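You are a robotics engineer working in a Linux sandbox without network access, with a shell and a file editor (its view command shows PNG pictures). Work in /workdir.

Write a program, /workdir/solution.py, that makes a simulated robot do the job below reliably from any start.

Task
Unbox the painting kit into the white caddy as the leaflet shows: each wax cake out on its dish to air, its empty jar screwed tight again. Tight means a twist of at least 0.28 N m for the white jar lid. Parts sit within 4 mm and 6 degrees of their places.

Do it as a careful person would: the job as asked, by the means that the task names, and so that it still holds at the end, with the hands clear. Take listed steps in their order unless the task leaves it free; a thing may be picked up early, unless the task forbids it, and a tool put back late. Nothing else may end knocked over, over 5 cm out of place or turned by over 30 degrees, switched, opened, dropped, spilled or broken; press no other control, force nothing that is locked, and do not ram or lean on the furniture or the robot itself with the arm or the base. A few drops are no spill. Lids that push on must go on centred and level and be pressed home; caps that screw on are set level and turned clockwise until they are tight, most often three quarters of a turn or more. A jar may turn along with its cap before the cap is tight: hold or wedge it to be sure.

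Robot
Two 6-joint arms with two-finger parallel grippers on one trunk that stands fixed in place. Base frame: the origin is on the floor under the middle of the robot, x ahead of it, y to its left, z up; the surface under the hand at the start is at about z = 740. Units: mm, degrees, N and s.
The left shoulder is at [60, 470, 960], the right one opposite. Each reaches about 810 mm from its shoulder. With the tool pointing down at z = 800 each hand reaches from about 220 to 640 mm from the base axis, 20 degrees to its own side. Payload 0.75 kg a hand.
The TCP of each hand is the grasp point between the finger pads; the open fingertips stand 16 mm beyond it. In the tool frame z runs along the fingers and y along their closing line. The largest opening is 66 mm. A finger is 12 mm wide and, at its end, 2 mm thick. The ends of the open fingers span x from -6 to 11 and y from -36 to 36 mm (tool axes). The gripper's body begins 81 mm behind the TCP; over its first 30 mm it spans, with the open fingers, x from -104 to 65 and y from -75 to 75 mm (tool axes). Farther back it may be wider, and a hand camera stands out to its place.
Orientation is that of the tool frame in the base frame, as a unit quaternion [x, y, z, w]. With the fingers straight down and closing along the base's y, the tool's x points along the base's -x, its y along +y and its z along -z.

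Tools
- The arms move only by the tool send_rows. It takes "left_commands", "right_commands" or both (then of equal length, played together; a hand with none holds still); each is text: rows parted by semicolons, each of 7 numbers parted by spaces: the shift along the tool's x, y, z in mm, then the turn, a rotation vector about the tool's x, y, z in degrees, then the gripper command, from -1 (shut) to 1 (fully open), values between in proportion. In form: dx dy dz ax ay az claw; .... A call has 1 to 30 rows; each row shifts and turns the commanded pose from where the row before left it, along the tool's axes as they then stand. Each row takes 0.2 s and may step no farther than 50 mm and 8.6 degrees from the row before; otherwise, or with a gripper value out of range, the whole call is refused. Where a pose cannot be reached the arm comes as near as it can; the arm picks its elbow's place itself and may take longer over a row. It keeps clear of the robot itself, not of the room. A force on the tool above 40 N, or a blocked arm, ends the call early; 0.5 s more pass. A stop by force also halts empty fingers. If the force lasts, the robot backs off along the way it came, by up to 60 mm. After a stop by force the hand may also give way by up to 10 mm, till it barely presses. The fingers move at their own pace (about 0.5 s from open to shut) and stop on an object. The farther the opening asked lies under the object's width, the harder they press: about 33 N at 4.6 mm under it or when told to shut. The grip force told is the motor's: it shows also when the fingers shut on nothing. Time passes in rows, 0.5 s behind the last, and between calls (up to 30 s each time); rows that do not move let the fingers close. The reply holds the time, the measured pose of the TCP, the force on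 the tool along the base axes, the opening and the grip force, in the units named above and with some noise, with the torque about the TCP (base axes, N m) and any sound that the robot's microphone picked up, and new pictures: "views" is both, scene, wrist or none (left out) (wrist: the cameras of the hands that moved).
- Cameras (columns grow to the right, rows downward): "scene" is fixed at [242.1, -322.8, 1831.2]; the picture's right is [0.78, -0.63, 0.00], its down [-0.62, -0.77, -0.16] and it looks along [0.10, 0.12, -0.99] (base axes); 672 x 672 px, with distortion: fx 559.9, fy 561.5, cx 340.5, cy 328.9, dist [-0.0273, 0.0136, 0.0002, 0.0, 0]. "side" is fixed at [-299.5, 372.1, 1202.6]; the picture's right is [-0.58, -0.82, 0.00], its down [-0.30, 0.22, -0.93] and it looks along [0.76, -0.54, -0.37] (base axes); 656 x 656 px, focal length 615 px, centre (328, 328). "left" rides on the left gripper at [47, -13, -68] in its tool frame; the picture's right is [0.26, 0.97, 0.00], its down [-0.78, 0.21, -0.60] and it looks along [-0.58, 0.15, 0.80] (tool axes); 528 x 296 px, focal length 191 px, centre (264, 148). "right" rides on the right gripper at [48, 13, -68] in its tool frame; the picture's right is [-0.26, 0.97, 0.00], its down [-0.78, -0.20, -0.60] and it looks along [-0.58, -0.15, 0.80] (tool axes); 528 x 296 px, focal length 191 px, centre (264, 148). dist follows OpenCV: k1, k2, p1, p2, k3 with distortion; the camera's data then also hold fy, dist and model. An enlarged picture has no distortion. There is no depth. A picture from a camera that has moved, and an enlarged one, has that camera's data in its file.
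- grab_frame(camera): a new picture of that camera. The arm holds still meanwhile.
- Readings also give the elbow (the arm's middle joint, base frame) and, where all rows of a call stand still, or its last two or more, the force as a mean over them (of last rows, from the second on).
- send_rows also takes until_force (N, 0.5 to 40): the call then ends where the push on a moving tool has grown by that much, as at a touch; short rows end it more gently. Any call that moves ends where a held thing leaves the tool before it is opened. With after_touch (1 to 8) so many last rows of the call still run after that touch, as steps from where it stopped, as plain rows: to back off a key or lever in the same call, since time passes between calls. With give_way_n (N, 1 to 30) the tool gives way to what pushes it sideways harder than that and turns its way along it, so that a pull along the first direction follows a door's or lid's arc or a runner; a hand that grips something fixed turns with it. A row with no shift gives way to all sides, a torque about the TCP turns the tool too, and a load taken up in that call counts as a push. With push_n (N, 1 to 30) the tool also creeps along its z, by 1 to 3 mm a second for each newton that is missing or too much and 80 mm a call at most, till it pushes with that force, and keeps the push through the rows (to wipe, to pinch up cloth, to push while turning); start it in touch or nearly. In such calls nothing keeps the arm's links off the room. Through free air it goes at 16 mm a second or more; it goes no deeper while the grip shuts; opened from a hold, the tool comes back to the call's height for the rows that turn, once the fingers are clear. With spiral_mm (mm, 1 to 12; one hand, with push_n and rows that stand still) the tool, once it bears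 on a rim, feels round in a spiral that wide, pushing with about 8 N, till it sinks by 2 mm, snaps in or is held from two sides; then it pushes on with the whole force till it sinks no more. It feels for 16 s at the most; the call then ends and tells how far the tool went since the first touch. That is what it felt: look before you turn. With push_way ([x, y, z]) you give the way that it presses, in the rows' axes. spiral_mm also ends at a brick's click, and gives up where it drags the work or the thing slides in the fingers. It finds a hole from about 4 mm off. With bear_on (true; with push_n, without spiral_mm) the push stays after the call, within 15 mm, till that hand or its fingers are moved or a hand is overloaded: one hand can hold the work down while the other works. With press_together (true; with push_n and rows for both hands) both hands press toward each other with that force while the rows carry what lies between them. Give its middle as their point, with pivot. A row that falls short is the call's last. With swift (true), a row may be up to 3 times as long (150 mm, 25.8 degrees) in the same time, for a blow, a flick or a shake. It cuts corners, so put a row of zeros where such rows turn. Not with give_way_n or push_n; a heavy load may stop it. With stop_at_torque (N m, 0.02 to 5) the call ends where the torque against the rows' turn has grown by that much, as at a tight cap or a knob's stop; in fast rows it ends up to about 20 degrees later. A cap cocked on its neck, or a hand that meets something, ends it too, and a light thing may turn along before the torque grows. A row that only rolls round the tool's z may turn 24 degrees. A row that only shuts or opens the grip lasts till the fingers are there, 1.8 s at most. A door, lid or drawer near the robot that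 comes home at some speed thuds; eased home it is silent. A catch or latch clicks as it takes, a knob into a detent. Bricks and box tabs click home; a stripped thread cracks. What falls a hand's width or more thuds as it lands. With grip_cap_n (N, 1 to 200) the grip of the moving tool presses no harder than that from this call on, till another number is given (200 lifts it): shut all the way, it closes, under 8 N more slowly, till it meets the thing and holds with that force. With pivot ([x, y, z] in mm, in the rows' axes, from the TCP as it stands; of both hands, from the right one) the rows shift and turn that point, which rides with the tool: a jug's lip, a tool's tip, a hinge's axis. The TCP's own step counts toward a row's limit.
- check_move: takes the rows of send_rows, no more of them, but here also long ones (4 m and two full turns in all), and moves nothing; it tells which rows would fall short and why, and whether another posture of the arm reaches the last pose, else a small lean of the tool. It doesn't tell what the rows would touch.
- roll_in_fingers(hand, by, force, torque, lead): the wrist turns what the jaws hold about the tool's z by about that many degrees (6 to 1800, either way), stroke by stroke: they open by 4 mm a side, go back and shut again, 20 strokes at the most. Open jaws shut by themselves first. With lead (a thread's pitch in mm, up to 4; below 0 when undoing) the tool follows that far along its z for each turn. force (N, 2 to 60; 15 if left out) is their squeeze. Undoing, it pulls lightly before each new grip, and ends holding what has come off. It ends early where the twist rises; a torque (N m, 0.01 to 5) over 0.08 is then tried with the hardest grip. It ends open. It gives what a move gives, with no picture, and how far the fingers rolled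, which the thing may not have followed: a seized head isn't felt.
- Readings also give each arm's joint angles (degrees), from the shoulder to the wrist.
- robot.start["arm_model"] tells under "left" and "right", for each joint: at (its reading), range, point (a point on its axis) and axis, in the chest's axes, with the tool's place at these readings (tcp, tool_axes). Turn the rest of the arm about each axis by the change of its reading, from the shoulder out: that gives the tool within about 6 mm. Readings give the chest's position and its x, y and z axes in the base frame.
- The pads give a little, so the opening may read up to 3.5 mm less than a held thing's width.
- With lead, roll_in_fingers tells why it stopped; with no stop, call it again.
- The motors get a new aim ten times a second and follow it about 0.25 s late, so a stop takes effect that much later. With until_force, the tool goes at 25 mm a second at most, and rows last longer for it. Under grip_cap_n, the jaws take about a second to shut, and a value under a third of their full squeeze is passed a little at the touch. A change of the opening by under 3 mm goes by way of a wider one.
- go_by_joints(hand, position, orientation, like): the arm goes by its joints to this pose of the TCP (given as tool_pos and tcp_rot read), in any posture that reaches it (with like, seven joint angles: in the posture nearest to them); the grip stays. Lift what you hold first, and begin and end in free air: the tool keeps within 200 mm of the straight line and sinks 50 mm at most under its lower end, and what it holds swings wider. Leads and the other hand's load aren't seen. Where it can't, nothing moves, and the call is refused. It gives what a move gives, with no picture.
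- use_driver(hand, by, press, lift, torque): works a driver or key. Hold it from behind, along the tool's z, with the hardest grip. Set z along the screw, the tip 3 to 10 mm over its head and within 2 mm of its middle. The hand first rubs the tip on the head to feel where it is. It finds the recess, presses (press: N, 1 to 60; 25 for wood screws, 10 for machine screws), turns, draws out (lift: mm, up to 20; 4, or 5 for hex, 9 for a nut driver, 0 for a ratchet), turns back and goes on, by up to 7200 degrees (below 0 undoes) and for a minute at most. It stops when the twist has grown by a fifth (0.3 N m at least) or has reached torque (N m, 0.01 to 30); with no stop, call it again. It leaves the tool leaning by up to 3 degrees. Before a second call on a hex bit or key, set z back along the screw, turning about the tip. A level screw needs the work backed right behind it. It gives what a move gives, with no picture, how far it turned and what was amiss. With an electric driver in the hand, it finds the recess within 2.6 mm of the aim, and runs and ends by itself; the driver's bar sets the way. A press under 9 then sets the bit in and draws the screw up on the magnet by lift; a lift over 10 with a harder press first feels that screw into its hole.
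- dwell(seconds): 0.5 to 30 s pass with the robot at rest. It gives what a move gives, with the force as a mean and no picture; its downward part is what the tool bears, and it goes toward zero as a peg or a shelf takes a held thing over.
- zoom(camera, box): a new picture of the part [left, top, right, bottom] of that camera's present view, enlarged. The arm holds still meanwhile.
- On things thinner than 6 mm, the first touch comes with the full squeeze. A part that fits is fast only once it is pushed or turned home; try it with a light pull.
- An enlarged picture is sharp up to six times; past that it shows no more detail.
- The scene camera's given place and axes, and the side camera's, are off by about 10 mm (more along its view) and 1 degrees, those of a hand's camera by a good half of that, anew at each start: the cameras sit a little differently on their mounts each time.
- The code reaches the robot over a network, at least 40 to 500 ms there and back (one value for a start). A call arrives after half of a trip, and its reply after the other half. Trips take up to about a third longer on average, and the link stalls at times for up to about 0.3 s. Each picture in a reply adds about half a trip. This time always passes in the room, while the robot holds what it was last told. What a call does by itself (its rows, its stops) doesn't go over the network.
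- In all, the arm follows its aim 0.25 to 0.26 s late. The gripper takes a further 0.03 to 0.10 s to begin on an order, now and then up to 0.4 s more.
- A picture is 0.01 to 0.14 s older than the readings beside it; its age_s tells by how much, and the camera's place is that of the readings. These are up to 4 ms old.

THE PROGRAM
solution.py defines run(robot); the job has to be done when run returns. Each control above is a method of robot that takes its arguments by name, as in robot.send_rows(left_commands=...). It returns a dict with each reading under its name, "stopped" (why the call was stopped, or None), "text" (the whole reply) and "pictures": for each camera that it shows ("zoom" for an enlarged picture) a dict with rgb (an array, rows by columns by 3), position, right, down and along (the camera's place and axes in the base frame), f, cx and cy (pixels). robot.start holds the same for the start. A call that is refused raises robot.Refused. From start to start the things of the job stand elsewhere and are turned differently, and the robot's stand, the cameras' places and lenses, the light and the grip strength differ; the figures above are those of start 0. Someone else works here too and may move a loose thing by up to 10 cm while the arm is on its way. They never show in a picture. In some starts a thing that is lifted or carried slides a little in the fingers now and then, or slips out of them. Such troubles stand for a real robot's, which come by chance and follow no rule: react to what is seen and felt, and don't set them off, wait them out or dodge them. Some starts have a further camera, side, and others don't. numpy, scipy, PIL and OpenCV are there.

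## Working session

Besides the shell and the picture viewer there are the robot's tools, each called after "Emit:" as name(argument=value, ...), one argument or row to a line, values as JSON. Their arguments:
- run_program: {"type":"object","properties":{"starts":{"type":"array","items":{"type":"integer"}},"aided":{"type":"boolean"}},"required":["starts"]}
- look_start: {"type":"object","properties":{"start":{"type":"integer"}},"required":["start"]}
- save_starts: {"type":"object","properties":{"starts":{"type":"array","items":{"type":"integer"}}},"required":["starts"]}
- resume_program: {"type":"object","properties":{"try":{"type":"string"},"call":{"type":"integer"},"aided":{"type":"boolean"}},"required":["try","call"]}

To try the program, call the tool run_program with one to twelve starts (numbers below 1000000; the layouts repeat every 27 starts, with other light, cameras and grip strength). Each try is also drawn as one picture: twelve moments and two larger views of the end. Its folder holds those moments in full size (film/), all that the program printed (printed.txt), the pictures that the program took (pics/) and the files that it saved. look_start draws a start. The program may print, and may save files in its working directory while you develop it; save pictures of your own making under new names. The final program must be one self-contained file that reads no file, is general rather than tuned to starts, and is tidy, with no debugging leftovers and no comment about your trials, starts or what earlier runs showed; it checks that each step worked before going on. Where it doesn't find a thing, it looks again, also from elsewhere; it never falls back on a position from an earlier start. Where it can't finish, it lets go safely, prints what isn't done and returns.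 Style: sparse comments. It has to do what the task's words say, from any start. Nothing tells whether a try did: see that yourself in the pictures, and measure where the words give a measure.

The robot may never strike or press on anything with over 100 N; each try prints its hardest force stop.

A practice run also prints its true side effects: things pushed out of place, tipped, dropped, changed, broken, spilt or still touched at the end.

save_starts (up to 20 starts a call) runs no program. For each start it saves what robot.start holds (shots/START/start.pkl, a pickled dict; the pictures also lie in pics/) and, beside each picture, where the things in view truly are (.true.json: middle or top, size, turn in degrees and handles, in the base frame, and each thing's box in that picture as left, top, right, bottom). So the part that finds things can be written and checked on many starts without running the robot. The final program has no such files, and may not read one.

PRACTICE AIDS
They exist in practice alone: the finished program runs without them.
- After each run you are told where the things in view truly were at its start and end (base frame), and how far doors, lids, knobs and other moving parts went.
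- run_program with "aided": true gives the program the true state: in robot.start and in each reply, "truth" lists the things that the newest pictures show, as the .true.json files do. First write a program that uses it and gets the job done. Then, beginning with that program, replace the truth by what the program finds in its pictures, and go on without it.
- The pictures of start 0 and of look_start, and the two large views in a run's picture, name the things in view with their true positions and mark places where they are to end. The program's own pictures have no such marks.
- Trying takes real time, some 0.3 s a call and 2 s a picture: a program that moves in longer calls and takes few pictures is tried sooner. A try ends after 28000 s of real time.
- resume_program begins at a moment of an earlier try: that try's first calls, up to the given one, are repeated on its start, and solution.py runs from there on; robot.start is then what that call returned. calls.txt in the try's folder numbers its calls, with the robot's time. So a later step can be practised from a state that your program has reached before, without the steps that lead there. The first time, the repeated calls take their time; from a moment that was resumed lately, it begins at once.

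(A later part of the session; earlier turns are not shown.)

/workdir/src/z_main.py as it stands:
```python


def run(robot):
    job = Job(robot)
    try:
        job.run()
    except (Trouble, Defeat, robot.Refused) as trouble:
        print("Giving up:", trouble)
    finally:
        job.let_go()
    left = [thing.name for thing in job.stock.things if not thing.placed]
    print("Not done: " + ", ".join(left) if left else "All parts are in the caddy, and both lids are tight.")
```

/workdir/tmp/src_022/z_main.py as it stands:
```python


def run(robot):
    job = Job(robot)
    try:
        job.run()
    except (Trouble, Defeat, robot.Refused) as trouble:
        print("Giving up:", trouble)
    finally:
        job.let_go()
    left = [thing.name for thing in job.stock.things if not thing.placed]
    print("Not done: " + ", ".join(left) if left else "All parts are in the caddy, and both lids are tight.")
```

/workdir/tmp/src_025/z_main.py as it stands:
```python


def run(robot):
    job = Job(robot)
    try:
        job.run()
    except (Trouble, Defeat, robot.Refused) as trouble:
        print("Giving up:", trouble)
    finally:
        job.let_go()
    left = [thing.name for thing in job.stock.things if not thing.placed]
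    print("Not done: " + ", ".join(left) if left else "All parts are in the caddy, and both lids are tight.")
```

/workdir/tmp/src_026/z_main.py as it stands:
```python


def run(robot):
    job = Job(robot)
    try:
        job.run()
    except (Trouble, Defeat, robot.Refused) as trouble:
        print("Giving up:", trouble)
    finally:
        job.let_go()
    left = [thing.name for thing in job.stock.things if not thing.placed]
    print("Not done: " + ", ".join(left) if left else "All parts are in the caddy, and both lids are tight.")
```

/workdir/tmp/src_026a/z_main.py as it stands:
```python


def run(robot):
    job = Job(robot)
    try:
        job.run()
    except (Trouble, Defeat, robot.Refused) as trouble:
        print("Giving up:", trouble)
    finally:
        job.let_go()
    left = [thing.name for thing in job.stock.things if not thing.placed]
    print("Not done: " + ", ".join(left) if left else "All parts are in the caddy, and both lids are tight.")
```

```bash
cd /workdir && ls runs/027_start49/pics | head -40 | tr '\n' ' '; ls runs/027_start49/film; sed -n 62,135p runs/027_start49/out.txt | grep -v "settle\|^     [pjt]\|  look\|blue [pt]" | cut -c1-170
```

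```text
000_left.json 000_left.png 000_right.json 000_right.png 000_scene.json 000_scene.png 000_side.json 000_side.png 005_scene.json 005_scene.png 006_scene.json 006_scene.png 007_zoom.json 007_zoom.png 008_zoom.json 008_zoom.png 009_zoom.json 009_zoom.png 010_zoom.json 010_zoom.png 011_zoom.json 011_zoom.png 012_zoom.json 012_zoom.png 016_zoom.json 016_zoom.png 018_zoom.json 018_zoom.png 019_left.json 019_left.png 022_left.json 022_left.png 024_left.json 024_left.png 028_left.json 028_left.png 038_left.json 038_left.png 040_left.json 040_left.png 00_0s.png
01_43s.png
02_62s.png
03_93s.png
04_122s.png
05_153s.png
06_183s.png
07_230s.png
08_282s.png
09_350s.png
10_416s.png
11_500s.png
SURVEY 85 t 160.2 C [ 470. -105.    0.] []
     blue wax cake [-136.11   60.34  756.69] tilt 12.2 err [-0.11 -0.66 -6.31] true tilt 14 yaw -170.0 
     lilac tray [ 34.92 326.89 761.05] tilt 0.1 err [-0.08 -0.11  0.05] true tilt 0 yaw -163.0 
     lilac tray [ 34.63 326.34 765.06] tilt 0.0 err [-0.37 -0.66  4.06] true tilt 0 yaw -163.0 
TRANSFER 85 t 160.2 real 343 blue wax cake right 12 0 [-136.11   60.34  756.69] -> [-61. -36. 766.] final 0+1 q [  62.   42.   85.  -14.   48. -110.] [43. 40. 84.  0. 56.
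  grip 87 (40,) 40.0 0.1 F [-4.6 -3.9 -1.1]
  grip 89 (66.0,) 66.1 0.0 F [-1.9 -1.8 -0.9]
  seek blue wax cake q 0.87 shown 1.00 tint 1.00 [-136.32   61.64  760.09] tilt 11.4 err [-0.32  0.64 -2.91] true tilt 14 yaw -170.0 LEANS
TROUBLE 95 Replan the blue wax cake is not where it was thought to be
TRANSFER 95 t 183.4 real 368 blue wax cake right 11 0 [-136.32   61.64  760.09] -> [-61. -36. 766.] final 0+1 q [  62.   41.   86.  -14.   48. -113.] [43. 39. 86. -1. 55.
  seek blue wax cake q 0.87 shown 1.00 tint 1.00 [-136.55   61.8   759.28] tilt 12.1 err [-0.55  0.8  -3.72] true tilt 14 yaw -170.0 LEANS
  seek blue wax cake q 0.87 shown 1.00 tint 1.00 [-134.34   66.61  759.77] tilt 12.5 err [-1.34  0.61 -3.23] true tilt 15 yaw -170.0 LEANS
TROUBLE 103 Replan the blue wax cake is not where it was thought to be
TRANSFER 103 t 194.7 real 385 blue wax cake right 13 0 [-134.34   66.61  759.77] -> [-61. -36. 766.] final 0+1 q [  63.   42.   85.  -16.   48. -111.] [43. 39. 86. -1. 55
  seek blue wax cake q 0.87 shown 1.00 tint 1.00 [-134.61   67.6   759.16] tilt 12.2 err [-1.61  0.6  -3.84] true tilt 15 yaw -170.0 LEANS
   ! 110 send_rows ['stopped in row 5 (right hand): the force on the tool passed its limit at 44 N (the readings are from after the stop); the commanded pose is now the m
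  seek blue wax cake q 0.87 shown 1.00 tint 1.00 [-133.72   74.7   758.81] tilt 13.3 err [-2.72 -0.3  -3.19] true tilt 16 yaw -169.0 LEANS
TROUBLE 114 Replan the blue wax cake is not where it was thought to be
TRANSFER 114 t 210.1 real 417 blue wax cake right 13 0 [-133.72   74.7   758.81] -> [-61. -36. 766.] final 0+1 q [  63.   43.   83.  -17.   49. -111.] [43. 40. 85. -1. 55
  seek blue wax cake q 0.87 shown 1.00 tint 1.00 [-133.89   74.58  759.47] tilt 13.4 err [-1.89 -0.42 -2.53] true tilt 15 yaw -168.0 LEANS
  seek blue wax cake q 0.82 shown 0.86 tint 1.00 [-133.03   79.96  759.99] tilt 14.8 err [-2.03 -0.04 -2.01] true tilt 16 yaw -169.0 LEANS
  grip 127 (0, 5) 34.2 5.8 F [ 0.  -1.7  9.6]
  grip 128 (41,) 41.2 0.0 F [2.1 3.3 2.2]
TROUBLE 128 Trouble the fingers missed the blue wax cake
  grip 129 (51.2,) 51.3 0.0 F [ 0.5 -1.9  0.8]
SURVEY 138 t 240.5 C [ 470. -105.    0.] [('caddy', array([2.02, 2.03, 0.  ])), ('left carton', array([-23.51, 283.21,   0.  ])), ('right carton', array([ -24.03, -280.58
     blue wax cake [-130.32   89.65  757.56] tilt 14.0 err [-0.32 -0.35 -4.44] true tilt 16 yaw -170.0 
     lilac tray [ 34.92 326.89 761.05] tilt 0.1 err [-1.08 -1.11  0.05] true tilt 0 yaw -163.0 
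     lilac tray [ 34.63 326.34 765.06] tilt 0.0 err [-1.37 -1.66  4.06] true tilt 0 yaw -163.0 
TRANSFER 138 t 240.5 real 483 blue wax cake right 14 0 [-130.32   89.65  757.56] -> [-59.12 -33.74 766.  ] final 0+1 q [  64.   45.   79.  -17.   49. -115.] [43. 40. 85. 
  seek blue wax cake q 0.87 shown 1.00 tint 1.00 [-130.5    90.27  760.55] tilt 13.7 err [-0.5   0.27 -1.45] true tilt 16 yaw -170.0 LEANS
  seek blue wax cake q 0.83 shown 0.94 tint 1.00 [-129.58   93.77  760.64] tilt 15.0 err [-0.58 -0.23 -1.36] true tilt 16 yaw -170.0 LEANS
  grip 150 (0, 5) 31.3 4.3 F [-1.8 -4.   3.7]
  hold q 0.36 shown 0.70 d [0. 0. 0. 0. 0. 0.] w 31.0 [-57.12 -37.07 789.58] tilt 0.5 err [ 3.88  0.93 -1.42] true tilt 3 yaw 5.0
  hold q 0.45 shown 0.68 d [-0.02 -0.    4.97 -0.   -0.    0.  ] w 31.0 [-59.19 -34.27 772.38] tilt 0.1 err [ 4.81  1.73 -5.62] true tilt 2 yaw 6.0
```

```bash
cd /workdir && sed -n '1,/TROUBLE 219/p' runs/027_start51/out.txt | grep -v "settle\|^     p\|^     l\|^     t\|  look\|blue [pt]\|strain\|inside" | cut -c1-175 | sed -n '1,4p;15,120p'
```

```text
SURVEY 13 t 6.4 C [470. -55.   0.] []
     blue wax cake [-105.01  233.99  757.99] tilt 0.0 err [-0.01 -0.01 -0.01] true tilt 0 yaw -90.0 
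     jar [-109.92  271.71  768.49] tilt 0.0 err [ 0.08 -0.29 -0.01] true tilt 0 yaw -123.0 
     jar [-118.89  196.73  768.5 ] tilt 0.0 err [ 0.11 -0.27 -0.  ] true tilt 0 yaw -105.0 
  seek pink wax cake q 0.96 shown 1.00 tint 0.88 [-60.86  36.54 766.09] tilt 0.0 err [0.14 0.54 0.09] true tilt 0 yaw 144.0 
  => placed [0.55 0.09 0.02]
TRANSFER 40 t 83.3 real 212 blue wax cake left -24 -24 [-105.01  233.99  757.99] -> [-61. -36. 766.] final 2+5 q [ 53.  39.  93. -20.  62. 135.] [57. 60. 48.  4. 47. -3.]
  seek blue wax cake q 0.65 shown 0.53 tint 0.60 [-104.8   233.83  758.01] tilt 0.0 err [ 0.2  -0.17  0.01] true tilt 0 yaw -90.0 
  seek blue wax cake q 0.00 shown 0.06 tint 0.00 [-104.8   233.83  758.01] tilt 0.0 err [ 0.2  -0.17  0.01] true tilt 0 yaw -90.0 
TROUBLE 46 Trouble the blue wax cake is not to be seen
  grip 47 (51.0,) 50.8 0.0 F [-1.   0.2  2.4]
SURVEY 59 t 112.5 C [470. -55.   0.] []
     blue wax cake [-105.02  233.97  758.  ] tilt 0.0 err [-0.02 -0.03 -0.  ] true tilt 0 yaw -90.0 
     jar [-109.92  271.71  768.49] tilt 0.0 err [ 0.08 -0.29 -0.01] true tilt 0 yaw -123.0 
     jar [-118.89  196.73  768.5 ] tilt 0.0 err [ 0.11 -0.27 -0.  ] true tilt 0 yaw -105.0 
TRANSFER 59 t 112.5 real 264 blue wax cake left -24 -24 [-105.02  233.97  758.  ] -> [-61. -36. 766.] final 3+5 q [ 53.  38.  94. -20.  62. 134.] [57. 60. 48.  4. 47. -3.]
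  seek blue wax cake q 0.72 shown 0.53 tint 0.60 [-104.86  233.71  757.95] tilt 0.0 err [ 0.14 -0.29 -0.05] true tilt 0 yaw -90.0 
  seek blue wax cake q 0.00 shown 0.00 tint 0.00 [-104.86  233.71  757.95] tilt 0.0 err [ 0.14 -0.29 -0.05] true tilt 0 yaw -90.0 
TROUBLE 65 Trouble the blue wax cake is not to be seen
  grip 66 (51.8,) 51.8 0.0 F [-2.8  2.6  1. ]
SURVEY 78 t 143.5 C [470. -55.   0.] []
     blue wax cake [-105.02  233.97  758.  ] tilt 0.0 err [-0.02 -0.03 -0.  ] true tilt 0 yaw -90.0 
     jar [-109.92  271.71  768.49] tilt 0.0 err [ 0.08 -0.29 -0.01] true tilt 0 yaw -123.0 
     jar [-118.89  196.73  768.5 ] tilt 0.0 err [ 0.11 -0.27 -0.  ] true tilt 0 yaw -105.0 
TRANSFER 78 t 143.5 real 313 blue wax cake left 24 24 [-105.02  233.97  758.  ] -> [-61. -36. 766.] final 3+2 q [ 53.  40.  92. -19.  63. -44.] [ 54.  60.  48.  16.  50. 149.]
  seek blue wax cake q 0.96 shown 1.00 tint 0.66 [-104.75  234.3   757.98] tilt 0.0 err [ 0.25  0.3  -0.02] true tilt 0 yaw -90.0 
  seek blue wax cake q 0.96 shown 1.00 tint 0.69 [-104.9   234.05  757.93] tilt 0.0 err [ 0.1   0.05 -0.07] true tilt 0 yaw -90.0 
  grip 84 (0, 5) 31.0 4.7 F [-1.1  0.8  1.3]
   ! 86 send_rows ['stopped in row 6 (left hand): the held thing left the tool; the commanded pose is now the measured one']
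TROUBLE 87 Trouble the left arm was stopped on its way
  grip 88 (10.0,) 10.1 0.0 F [ 1.1 -0.5 -1.4]
SURVEY 99 t 171.4 C [470. -55.   0.] []
     blue wax cake [-104.93  234.04  757.99] tilt 0.0 err [ 0.07  0.04 -0.01] true tilt 0 yaw -90.0 
     jar [-109.92  271.71  768.49] tilt 0.0 err [ 0.08 -0.29 -0.01] true tilt 0 yaw -123.0 
     jar [-153.07   82.81  764.49] tilt 0.0 err [-1.07 -7.19 -3.01] true tilt 180 yaw 68.0 
TRANSFER 99 t 171.4 real 372 blue wax cake left 34 34 [-104.93  234.04  757.99] -> [-61. -36. 766.] final 0+1 q [ 54.  48.  80. -20.  79. -33.] [  61.   54.   64.  -21.   32. 
  seek blue wax cake q 0.96 shown 1.00 tint 0.64 [-104.82  234.    757.98] tilt 0.0 err [ 0.18 -0.   -0.02] true tilt 0 yaw -90.0 
  seek blue wax cake q 0.96 shown 1.00 tint 0.72 [-104.64  234.    757.94] tilt 0.0 err [ 0.36 -0.   -0.06] true tilt 0 yaw -90.0 
  grip 105 (0, 5) 28.1 3.9 F [-2.3  3.   1. ]
  hold q 0.79 shown 0.39 d [ 0.24  0.02  0.1  -0.    0.    0.  ] w 28.1 [-60.94 -36.47 793.54] tilt 0.2 err [ 0.06  0.53 -0.46] true tilt 0 yaw 149.0
  hold q 0.79 shown 0.39 d [-1.28 -0.02  2.08  0.01  0.01 -0.  ] w 28.1 [-61.3  -34.36 773.84] tilt 0.3 err [-0.3  -0.36 -3.16] true tilt 0 yaw 149.0
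  ease True (np.float64(2.6922528798068015), 1.5) (-0.4 1.3 6.7 F0) (-0.2 0.9 2.3 F2) (0.0 1.3 -0.3 F3)
  grip 113 (41,) 41.0 0.1 F [ 0.6 -0.5  1.6]
  seek blue wax cake q 0.96 shown 1.00 tint 0.71 [-60.88 -34.99 765.87] tilt 0.0 err [ 0.12  0.01 -0.13] true tilt 0 yaw 148.0 
  => placed [1.02 0.13 0.01]
TRANSFER 115 t 219.0 real 425 jar left 12 12 [-109.92  271.71  768.49] -> [-61.  105.  772.5] final 0+0 q [ 43.  32. 100.  -4.  58. -25.] [  54.   45.   74.   -9.   54. -119.]
  grip 118 (40,) 40.0 0.1 F [-4.5 -3.6 -1.3]
  grip 120 (66.0,) 65.9 0.0 F [-3.4 -3.9 -1.2]
  seek jar q 0.97 shown 1.00 tint 1.00 [-109.81  272.04  768.4 ] tilt 0.0 err [ 0.19  0.05 -0.1 ] true tilt 0 yaw -123.0 
  seek jar q 0.80 shown 0.94 tint 1.00 [-109.64  272.05  768.27] tilt 0.1 err [ 0.36  0.05 -0.23] true tilt 0 yaw -123.0 
  grip 131 (0, 30) 41.4 21.9 F [0.2 1.  2.8]
  grip 133 (0, 200) 41.4 22.0 F [ 0.1  1.  -3.9]
  hold q 0.77 shown 0.72 d [-0.15 -0.   -0.22 -0.03 -0.04 -0.01] w 41.4 [-138.11  138.99 1105.89] tilt 61.3 err [ 0.44 -0.2   1.17] true tilt 62 yaw -156.0
  grip 143 (0, 200) 36.7 21.3 F [-4.9 -6.   0.8]
  grip 151 (56,) 55.4 0.1 F [-2.7 -3.   0. ]
  hold q 0.93 shown 0.72 d [-0.13  0.07  0.09 -0.02  0.03 -0.01] w 41.4 [-60.74 104.71 803.45] tilt 0.2 err [ 0.25 -0.28 -1.05] true tilt 1 yaw 130.0
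  hold q 0.90 shown 0.72 d [-0.01 -0.01  0.02 -0.02  0.02 -0.  ] w 41.4 [-60.96 105.12 788.01] tilt 0.1 err [ 0.04  0.12 -0.49] true tilt 1 yaw 130.0
  ease True (7.7, 0.7) (0.0 -0.0 15.6 F0) (0.1 -0.1 10.6 F1) (0.1 -0.3 8.4 F1) (0.4 -0.3 7.3 F2) (0.2 -0.1 5.9 F1) (-0.2 0.4 3.7 F2) (-0.5 0.5 -1.0 F3)
  grip 166 (55,) 55.4 0.0 F [-0.1  1.2  1.1]
  seek jar q 0.97 shown 1.00 tint 1.00 [-61.21 104.89 772.33] tilt 0.1 err [-0.21 -0.11 -0.17] true tilt 0 yaw 130.0 
  => placed [0.23 0.17 0.07]
TRANSFER 168 t 311.0 real 593 jar right 12 12 [-153.07   82.81  764.49] -> [ -61.  -105.   772.5] final 0+0 q [ 59.  46.  73.  13.  52. 137.] [37. 42. 79. 12. 68. 35.]
  seek jar q 0.68 shown 1.00 tint 1.00 [-155.02   89.93  764.51] tilt 0.0 err [-3.02 -0.07 -2.99] true tilt 180 yaw 68.0 
TROUBLE 172 Replan the jar is not where it was thought to be
TRANSFER 172 t 326.8 real 613 jar right 12 12 [-155.02   89.93  764.51] -> [ -61.  -105.   772.5] final 0+0 q [ 59.  47.  70.  13.  53. 135.] [37. 42. 79. 12. 68. 35.]
  seek jar q 0.74 shown 1.00 tint 1.00 [-154.68   90.37  764.47] tilt 0.0 err [-2.68  0.37 -3.03] true tilt 180 yaw 68.0 
  seek jar q 0.66 shown 0.95 tint 1.00 [-154.66   91.04  764.29] tilt 0.0 err [-2.66  1.04 -3.21] true tilt 180 yaw 68.0 
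  grip 178 (0, 30) 36.7 22.3 F [-0.5 -0.5  3.2]
  grip 179 (55,) 54.7 0.1 F [-0.9 -1.2  1.4]
TROUBLE 179 Trouble the fingers missed the jar
  grip 180 (64.7,) 64.8 0.0 F [1.5 2.  1.7]
SURVEY 192 t 348.7 C [470. -55.   0.] []
     blue wax cake [-60.88 -34.99 765.87] tilt 0.0 err [ 0.12  0.01 -0.13] true tilt 0 yaw 148.0 placed
     jar [-61.21 104.89 772.33] tilt 0.1 err [-0.21 -0.11 -0.17] true tilt 0 yaw 130.0 placed
     jar [-155.77   81.21  764.71] tilt 2.8 err [-0.78 -7.86 -2.79] true tilt 180 yaw 68.0 
TRANSFER 192 t 348.7 real 675 jar right 9 12 [-155.77   81.21  764.71] -> [ -61.  -105.   772.5] final 0+0 q [ 59.  48.  70.  12.  56. 137.] [37. 42. 79. 12. 68. 35.]
  seek jar q 0.75 shown 1.00 tint 1.00 [-151.66   83.23  752.48] tilt 24.7 err [  3.76  -6.24 -14.88] true tilt 180 yaw 68.0 LEANS
TROUBLE 195 Replan the jar is not where it was thought to be
TRANSFER 195 t 378.8 real 700 jar right -4 24 [-151.66   83.23  752.48] -> [ -61.  -105.   772.5] final 1+0 q [ 62.  52.  62.   1.  62. 123.] [ 50.  44.  79. -18.  71. -49.]
  seek jar q 0.71 shown 1.00 tint 1.00 [-148.2    85.41  755.58] tilt 28.5 err [  7.46  -3.85 -11.74] true tilt 180 yaw 68.0 LEANS
TROUBLE 197 Replan the jar is not where it was thought to be
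TRANSFER 197 t 382.2 real 704 jar right -6 24 [-148.2    85.41  755.58] -> [ -61.  -105.   772.5] final 1+0 q [63. 52. 63. -1. 61. 98.] [ 50.  44.  79. -18.  71. -49.]
  seek jar q 0.77 shown 1.00 tint 1.00 [-147.21   89.56  755.64] tilt 26.0 err [  8.44   0.65 -11.71] true tilt 180 yaw 68.0 LEANS
TROUBLE 199 Replan the jar is not where it was thought to be
TRANSFER 199 t 386.0 real 710 jar right -9 24 [-147.21   89.56  755.64] -> [ -61.  -105.   772.5] final 1+0 q [60. 50. 67.  6. 54. 71.] [ 50.  44.  79. -18.  71. -49.]
  seek jar q 0.73 shown 1.00 tint 1.00 [-147.21   92.28  755.14] tilt 27.3 err [  8.41   3.59 -12.19] true tilt 180 yaw 68.0 LEANS
  seek jar q 0.70 shown 0.92 tint 1.00 [-154.84   89.35  764.45] tilt 180.0 err [ 0.16  0.35 -0.05] true tilt 180 yaw 68.0 
TROUBLE 204 Trouble the jar has moved
  grip 205 (64.7,) 64.4 0.1 F [-0.9 -1.4  3.4]
SURVEY 216 t 404.0 C [470. -55.   0.] []
     blue wax cake [-60.88 -34.99 765.87] tilt 0.0 err [ 0.12  0.01 -0.13] true tilt 0 yaw 148.0 placed
     jar [-61.21 104.89 772.33] tilt 0.1 err [-0.21 -0.11 -0.17] true tilt 0 yaw 130.0 placed
     jar [-155.4    82.24  764.49] tilt 0.0 err [-0.4  -6.76 -3.01] true tilt 180 yaw 68.0 
TRANSFER 216 t 404.0 real 769 jar right 12 12 [-155.4    82.24  764.49] -> [ -61.  -105.   772.5] final 0+0 q [ 59.  45.  74.  12.  50. 144.] [37. 42. 80. 12. 68. 35.]
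  seek jar q 0.87 shown 1.00 tint 1.00 [-154.28   89.42  764.59] tilt 180.0 err [0.72 0.42 0.09] true tilt 180 yaw 68.0 
TROUBLE 219 Replan the jar is not where it was thought to be
```

```bash
cd /workdir && sed -n '/^TRANSFER 1[01][0-9]/,/^TRANSFER 2/p' runs/027_start46/out.txt | grep -v "settle\|^     [pblt]\|  look\|strain\|inside" | cut -c1-165 | head -52; grep "^     jar" runs/027_start46/out.txt | head -2; echo; grep -B4 -A22 "TROUBLE 109" runs/027_start48/out.txt | grep -v "settle\|^     [pblt]\|  look" | cut -c1-165
```

```text
TRANSFER 109 t 208.1 real 425 jar left 5 24 [-138.21  413.74  760.35] -> [-61.  105.  772.5] final 0+0 q [ 31.  11. 141. -10.  30. -50.] [46. 49. 69. 23. 70. 67.]
  seek jar q 0.87 shown 1.00 tint 0.84 [-138.24  416.72  760.56] tilt 4.6 err [-0.23  3.6   0.07] true tilt 19 yaw -106.0 LEANS
TROUBLE 112 Replan the jar is not where it was thought to be
TRANSFER 112 t 217.7 real 436 jar left 7 12 [-138.24  416.72  760.56] -> [-61.  105.  772.5] final 0+0 q [ 32.  12. 140. -12.  33. -42.] [  60.   40.   83.  -14.   5
  seek jar q 0.87 shown 1.00 tint 0.84 [-139.2   415.95  759.76] tilt 7.4 err [-1.29  2.78 -0.73] true tilt 19 yaw -106.0 LEANS
  seek jar q 0.87 shown 1.00 tint 0.76 [-139.13  413.31  760.12] tilt 19.8 err [-1.24 -0.18 -0.29] true tilt 19 yaw -106.0 LEANS
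TROUBLE 118 Replan the jar is not where it was thought to be
TRANSFER 118 t 225.0 real 446 jar left 20 0 [-139.13  413.31  760.12] -> [-61.  105.  772.5] final 0+0 q [  9.  12. 144.  39.  31.  51.] [55. 44. 74. -1. 62. 56.]
  seek jar q 0.86 shown 1.00 tint 0.91 [-136.3   416.59  755.56] tilt 0.0 err [-0.3   3.59 -4.94] true tilt 19 yaw -101.0 
TROUBLE 121 Replan the jar is not where it was thought to be
TRANSFER 121 t 234.9 real 458 jar left 12 12 [-136.3   416.59  755.56] -> [-61.  105.  772.5] final 0+0 q [ 33.  16. 136. -13.  38. -27.] [  60.   40.   83.  -14.   
  seek jar q 0.87 shown 1.00 tint 0.89 [-134.08  418.15  759.84] tilt 12.4 err [ 2.22  5.25 -0.62] true tilt 19 yaw -101.0 LEANS
TROUBLE 124 Replan the jar is not where it was thought to be
TRANSFER 124 t 244.3 real 471 jar left 17 12 [-134.08  418.15  759.84] -> [-61.  105.  772.5] final 1+0 q [ 41.  13. 141. -32.  34.  -1.] [  60.   40.   83.  -14.   
  seek jar q 0.82 shown 1.00 tint 0.87 [-135.14  417.26  759.73] tilt 13.9 err [ 1.21  4.36 -0.72] true tilt 19 yaw -101.0 LEANS
  seek jar q 0.84 shown 1.00 tint 0.89 [-136.48  413.78  760.  ] tilt 18.2 err [-0.51  0.32 -0.42] true tilt 19 yaw -101.0 LEANS
TROUBLE 130 Replan the jar is not where it was thought to be
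TRANSFER 130 t 253.2 real 483 jar left 30 12 [-136.48  413.78  760.  ] -> [-61.  105.  772.5] final 0+0 q [  1.  16. 145.  54.  37.  28.] [  60.   40.   83.  -14.   
  seek jar q 0.88 shown 1.00 tint 0.98 [-133.39  416.96  755.58] tilt 0.0 err [ 0.61  2.96 -4.92] true tilt 19 yaw -94.0 
TROUBLE 133 Replan the jar is not where it was thought to be
TRANSFER 133 t 262.6 real 496 jar left 12 12 [-133.39  416.96  755.58] -> [-61.  105.  772.5] final 0+0 q [ 35.  15. 138. -19.  35. -42.] [  60.   40.   83.  -14.   
  seek jar q 0.87 shown 1.00 tint 0.89 [-132.69  417.42  759.72] tilt 5.8 err [ 1.46  3.43 -0.77] true tilt 19 yaw -94.0 LEANS
  seek jar q 0.86 shown 0.98 tint 0.91 [-133.65  413.79  759.57] tilt 17.2 err [ 0.36 -0.66 -0.86] true tilt 19 yaw -94.0 LEANS
TROUBLE 139 Replan the jar is not where it was thought to be
TRANSFER 139 t 276.2 real 512 jar left 7 24 [-133.65  413.79  759.57] -> [-61.  105.  772.5] final 0+0 q [ 32.  12. 139. -12.  32. -47.] [46. 49. 69. 23. 70. 67.]
  seek jar q 0.87 shown 1.00 tint 0.85 [-132.62  417.35  760.26] tilt 6.7 err [ 1.55  3.31 -0.23] true tilt 19 yaw -94.0 LEANS
TROUBLE 141 Replan the jar is not where it was thought to be
TRANSFER 141 t 279.1 real 518 jar left 10 12 [-132.62  417.35  760.26] -> [-61.  105.  772.5] final 0+0 q [ 35.  12. 140. -20.  32. -20.] [  60.   40.   83.  -14.   
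  seek jar q 0.85 shown 1.00 tint 0.85 [-133.48  415.35  760.52] tilt 10.8 err [0.66 1.11 0.05] true tilt 19 yaw -94.0 LEANS
  seek jar q 0.84 shown 0.98 tint 0.76 [-129.53  413.46  760.96] tilt 33.8 err [ 5.12 -1.06  0.71] true tilt 19 yaw -94.0 LEANS
TROUBLE 146 Trouble the jar has moved
  grip 147 (65.2,) 65.3 0.1 F [-1.   1.3  1.2]
SURVEY 156 t 296.1 C [420. -55.   0.] []
     jar [ -60.04 -104.53  772.29] tilt 0.1 err [-0.05 -0.53 -0.21] true tilt 0 yaw 103.0 placed
     jar [-133.69  413.8   760.36] tilt 18.7 err [ 0.31 -0.69 -0.06] true tilt 19 yaw -94.0 
TRANSFER 156 t 296.1 real 580 jar left 5 24 [-133.69  413.8   760.36] -> [-61.  105.  772.5] final 0+0 q [ 31.  12. 140. -10.  31. -51.] [46. 49. 69. 23. 70. 67.]
  seek jar q 0.87 shown 1.00 tint 0.84 [-132.97  417.29  760.59] tilt 5.0 err [1.15 3.24 0.1 ] true tilt 19 yaw -94.0 LEANS
TROUBLE 158 Replan the jar is not where it was thought to be
TRANSFER 158 t 323.1 real 607 jar left 9 12 [-132.97  417.29  760.59] -> [-61.  105.  772.5] final 0+0 q [ 32.  13. 138. -14.  34. -19.] [  60.   40.   83.  -14.   5
  seek jar q 0.85 shown 1.00 tint 0.83 [-134.13  414.8   760.68] tilt 11.8 err [-0.11  0.5   0.21] true tilt 19 yaw -94.0 LEANS
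  seek jar q 0.86 shown 0.92 tint 0.76 [-133.92  414.03  760.53] tilt 18.3 err [ 0.04 -0.44  0.11] true tilt 19 yaw -94.0 LEANS
TROUBLE 163 Replan the jar is not where it was thought to be
TRANSFER 163 t 331.5 real 618 jar left 30 12 [-133.92  414.03  760.53] -> [-61.  105.  772.5] final 0+0 q [  1.  16. 144.  54.  37.  28.] [  60.   40.   83.  -14.   
  seek jar q 0.97 shown 1.00 tint 0.95 [-133.66  416.93  755.59] tilt 0.0 err [ 0.34  2.93 -4.91] true tilt 19 yaw -94.0 
TROUBLE 166 Replan the jar is not where it was thought to be
TRANSFER 166 t 340.1 real 628 lilac tray left -0 0 [ 59.97 281.91 761.  ] -> [ -1.  62. 768.] final 0+2 q [ 32.  37.  91.  -1.  51. 123.] [ 54.  57.  51.  -1.  72. 1
  seek lilac tray q 0.83 shown 0.50 tint 0.76 [ 60.04 281.91 761.08] tilt 0.1 err [ 0.04 -0.09  0.08] true tilt 0 yaw -90.0 
  seek lilac tray q 0.80 shown 0.36 tint 0.78 [ 60.08 281.91 760.92] tilt 0.1 err [ 0.08 -0.09 -0.08] true tilt 0 yaw -90.0 
  grip 176 (0, 20) 2.1 19.5 F [-1.6  1.4  0.2]
  hold q 0.70 shown 0.27 d [ 0.05  0.13  0.12 -0.06  0.02  0.13] w 2.1 [ -1.01  62.78 795.47] tilt 0.3 err [-0.01 -0.22 -0.53] true tilt 0 yaw -90.0
  hold q 0.76 shown 0.27 d [-0.    0.07  0.01 -0.01  0.03 -0.02] w 2.1 [ -1.38  62.88 778.67] tilt 0.2 err [ 0.62 -0.12 -0.33] true tilt 0 yaw -90.0
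  ease True (4.7, 0.8) (-0.2 0.9 10.3 F0) (-1.4 1.9 5.8 F1) (-1.2 0.3 5.7 F1) (0.4 -1.3 5.4 F2) (-0.4 -0.4 4.8 F1) (-0.4 1.3 2.1 F1) (-0.9 1.3 1.2 F1) (0.5 -0.9 -0.1
     jar [-134.05   -2.93  764.49] tilt 0.0 err [-0.05  0.07 -0.01] true tilt 0 yaw 121.0 
     jar [-138.21  413.74  760.35] tilt 18.9 err [-0.21  0.25 -0.07] true tilt 19 yaw -106.0 

  => placed [0.74 0.28 0.09]
TRANSFER 107 t 244.8 real 480 jar left 20 40 [-55.64 412.99 760.72] -> [ -61.  -105.   772.5] final 0+1 q [ 33.  25. 119. -26.  48. -40.] [ 62.  60.  52.  20.  29. 1
  seek jar q 0.87 shown 1.00 tint 1.00 [-54.44 417.91 760.62] tilt 12.0 err [1.83 5.07 0.15] true tilt 20 yaw -20.0 LEANS
TROUBLE 109 Trouble the jar has moved
  grip 110 (65.0,) 64.9 0.1 F [ 4.4 -2.  -2.3]
SURVEY 120 t 261.6 C [420. -55.   0.] []
     jar [-61.31 105.68 772.22] tilt 0.1 err [-0.31 -0.32 -0.28] true tilt 0 yaw 43.0 placed
     jar [-55.66 413.02 760.7 ] tilt 19.5 err [ 0.37 -0.48  0.29] true tilt 20 yaw -20.0 
TRANSFER 120 t 261.6 real 541 jar left 21 40 [-55.66 413.02 760.7 ] -> [ -61.  -105.   772.5] final 0+1 q [ 33.  25. 119. -25.  48. -40.] [ 62.  60.  52.  20.  29. 1
  seek jar q 0.81 shown 1.00 tint 1.00 [-56.36 413.2  760.71] tilt 21.3 err [-0.41 -0.34  0.31] true tilt 20 yaw -20.0 LEANS
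  seek jar q 0.86 shown 0.94 tint 1.00 [-56.15 413.33 759.83] tilt 19.6 err [-0.18 -0.17 -0.58] true tilt 20 yaw -20.0 LEANS
  grip 129 (0, 30) 42.0 28.2 F [ 1.4 -1.6  1.6]
```

```bash
cd /workdir; wc -l src/*.py; cat build.sh
```

```text
   173 src/a_geom.py
   197 src/b_edges.py
   163 src/c_model.py
   105 src/d_kin.py
   342 src/e_arm.py
    94 src/f_overhead.py
   225 src/g_things.py
   164 src/h_detect.py
   237 src/i_plan.py
   157 src/j_survey.py
   315 src/k_handling.py
   279 src/l_jars.py
    89 src/m_job.py
    12 src/z_main.py
  2552 total
#!/bin/bash
# build.sh [extra files]: solution.py = src/[a-y]_*.py + extras (default src/z_main.py)
cd /workdir; cat src/[a-y]_*.py ${@:-src/z_main.py} > solution.py
```

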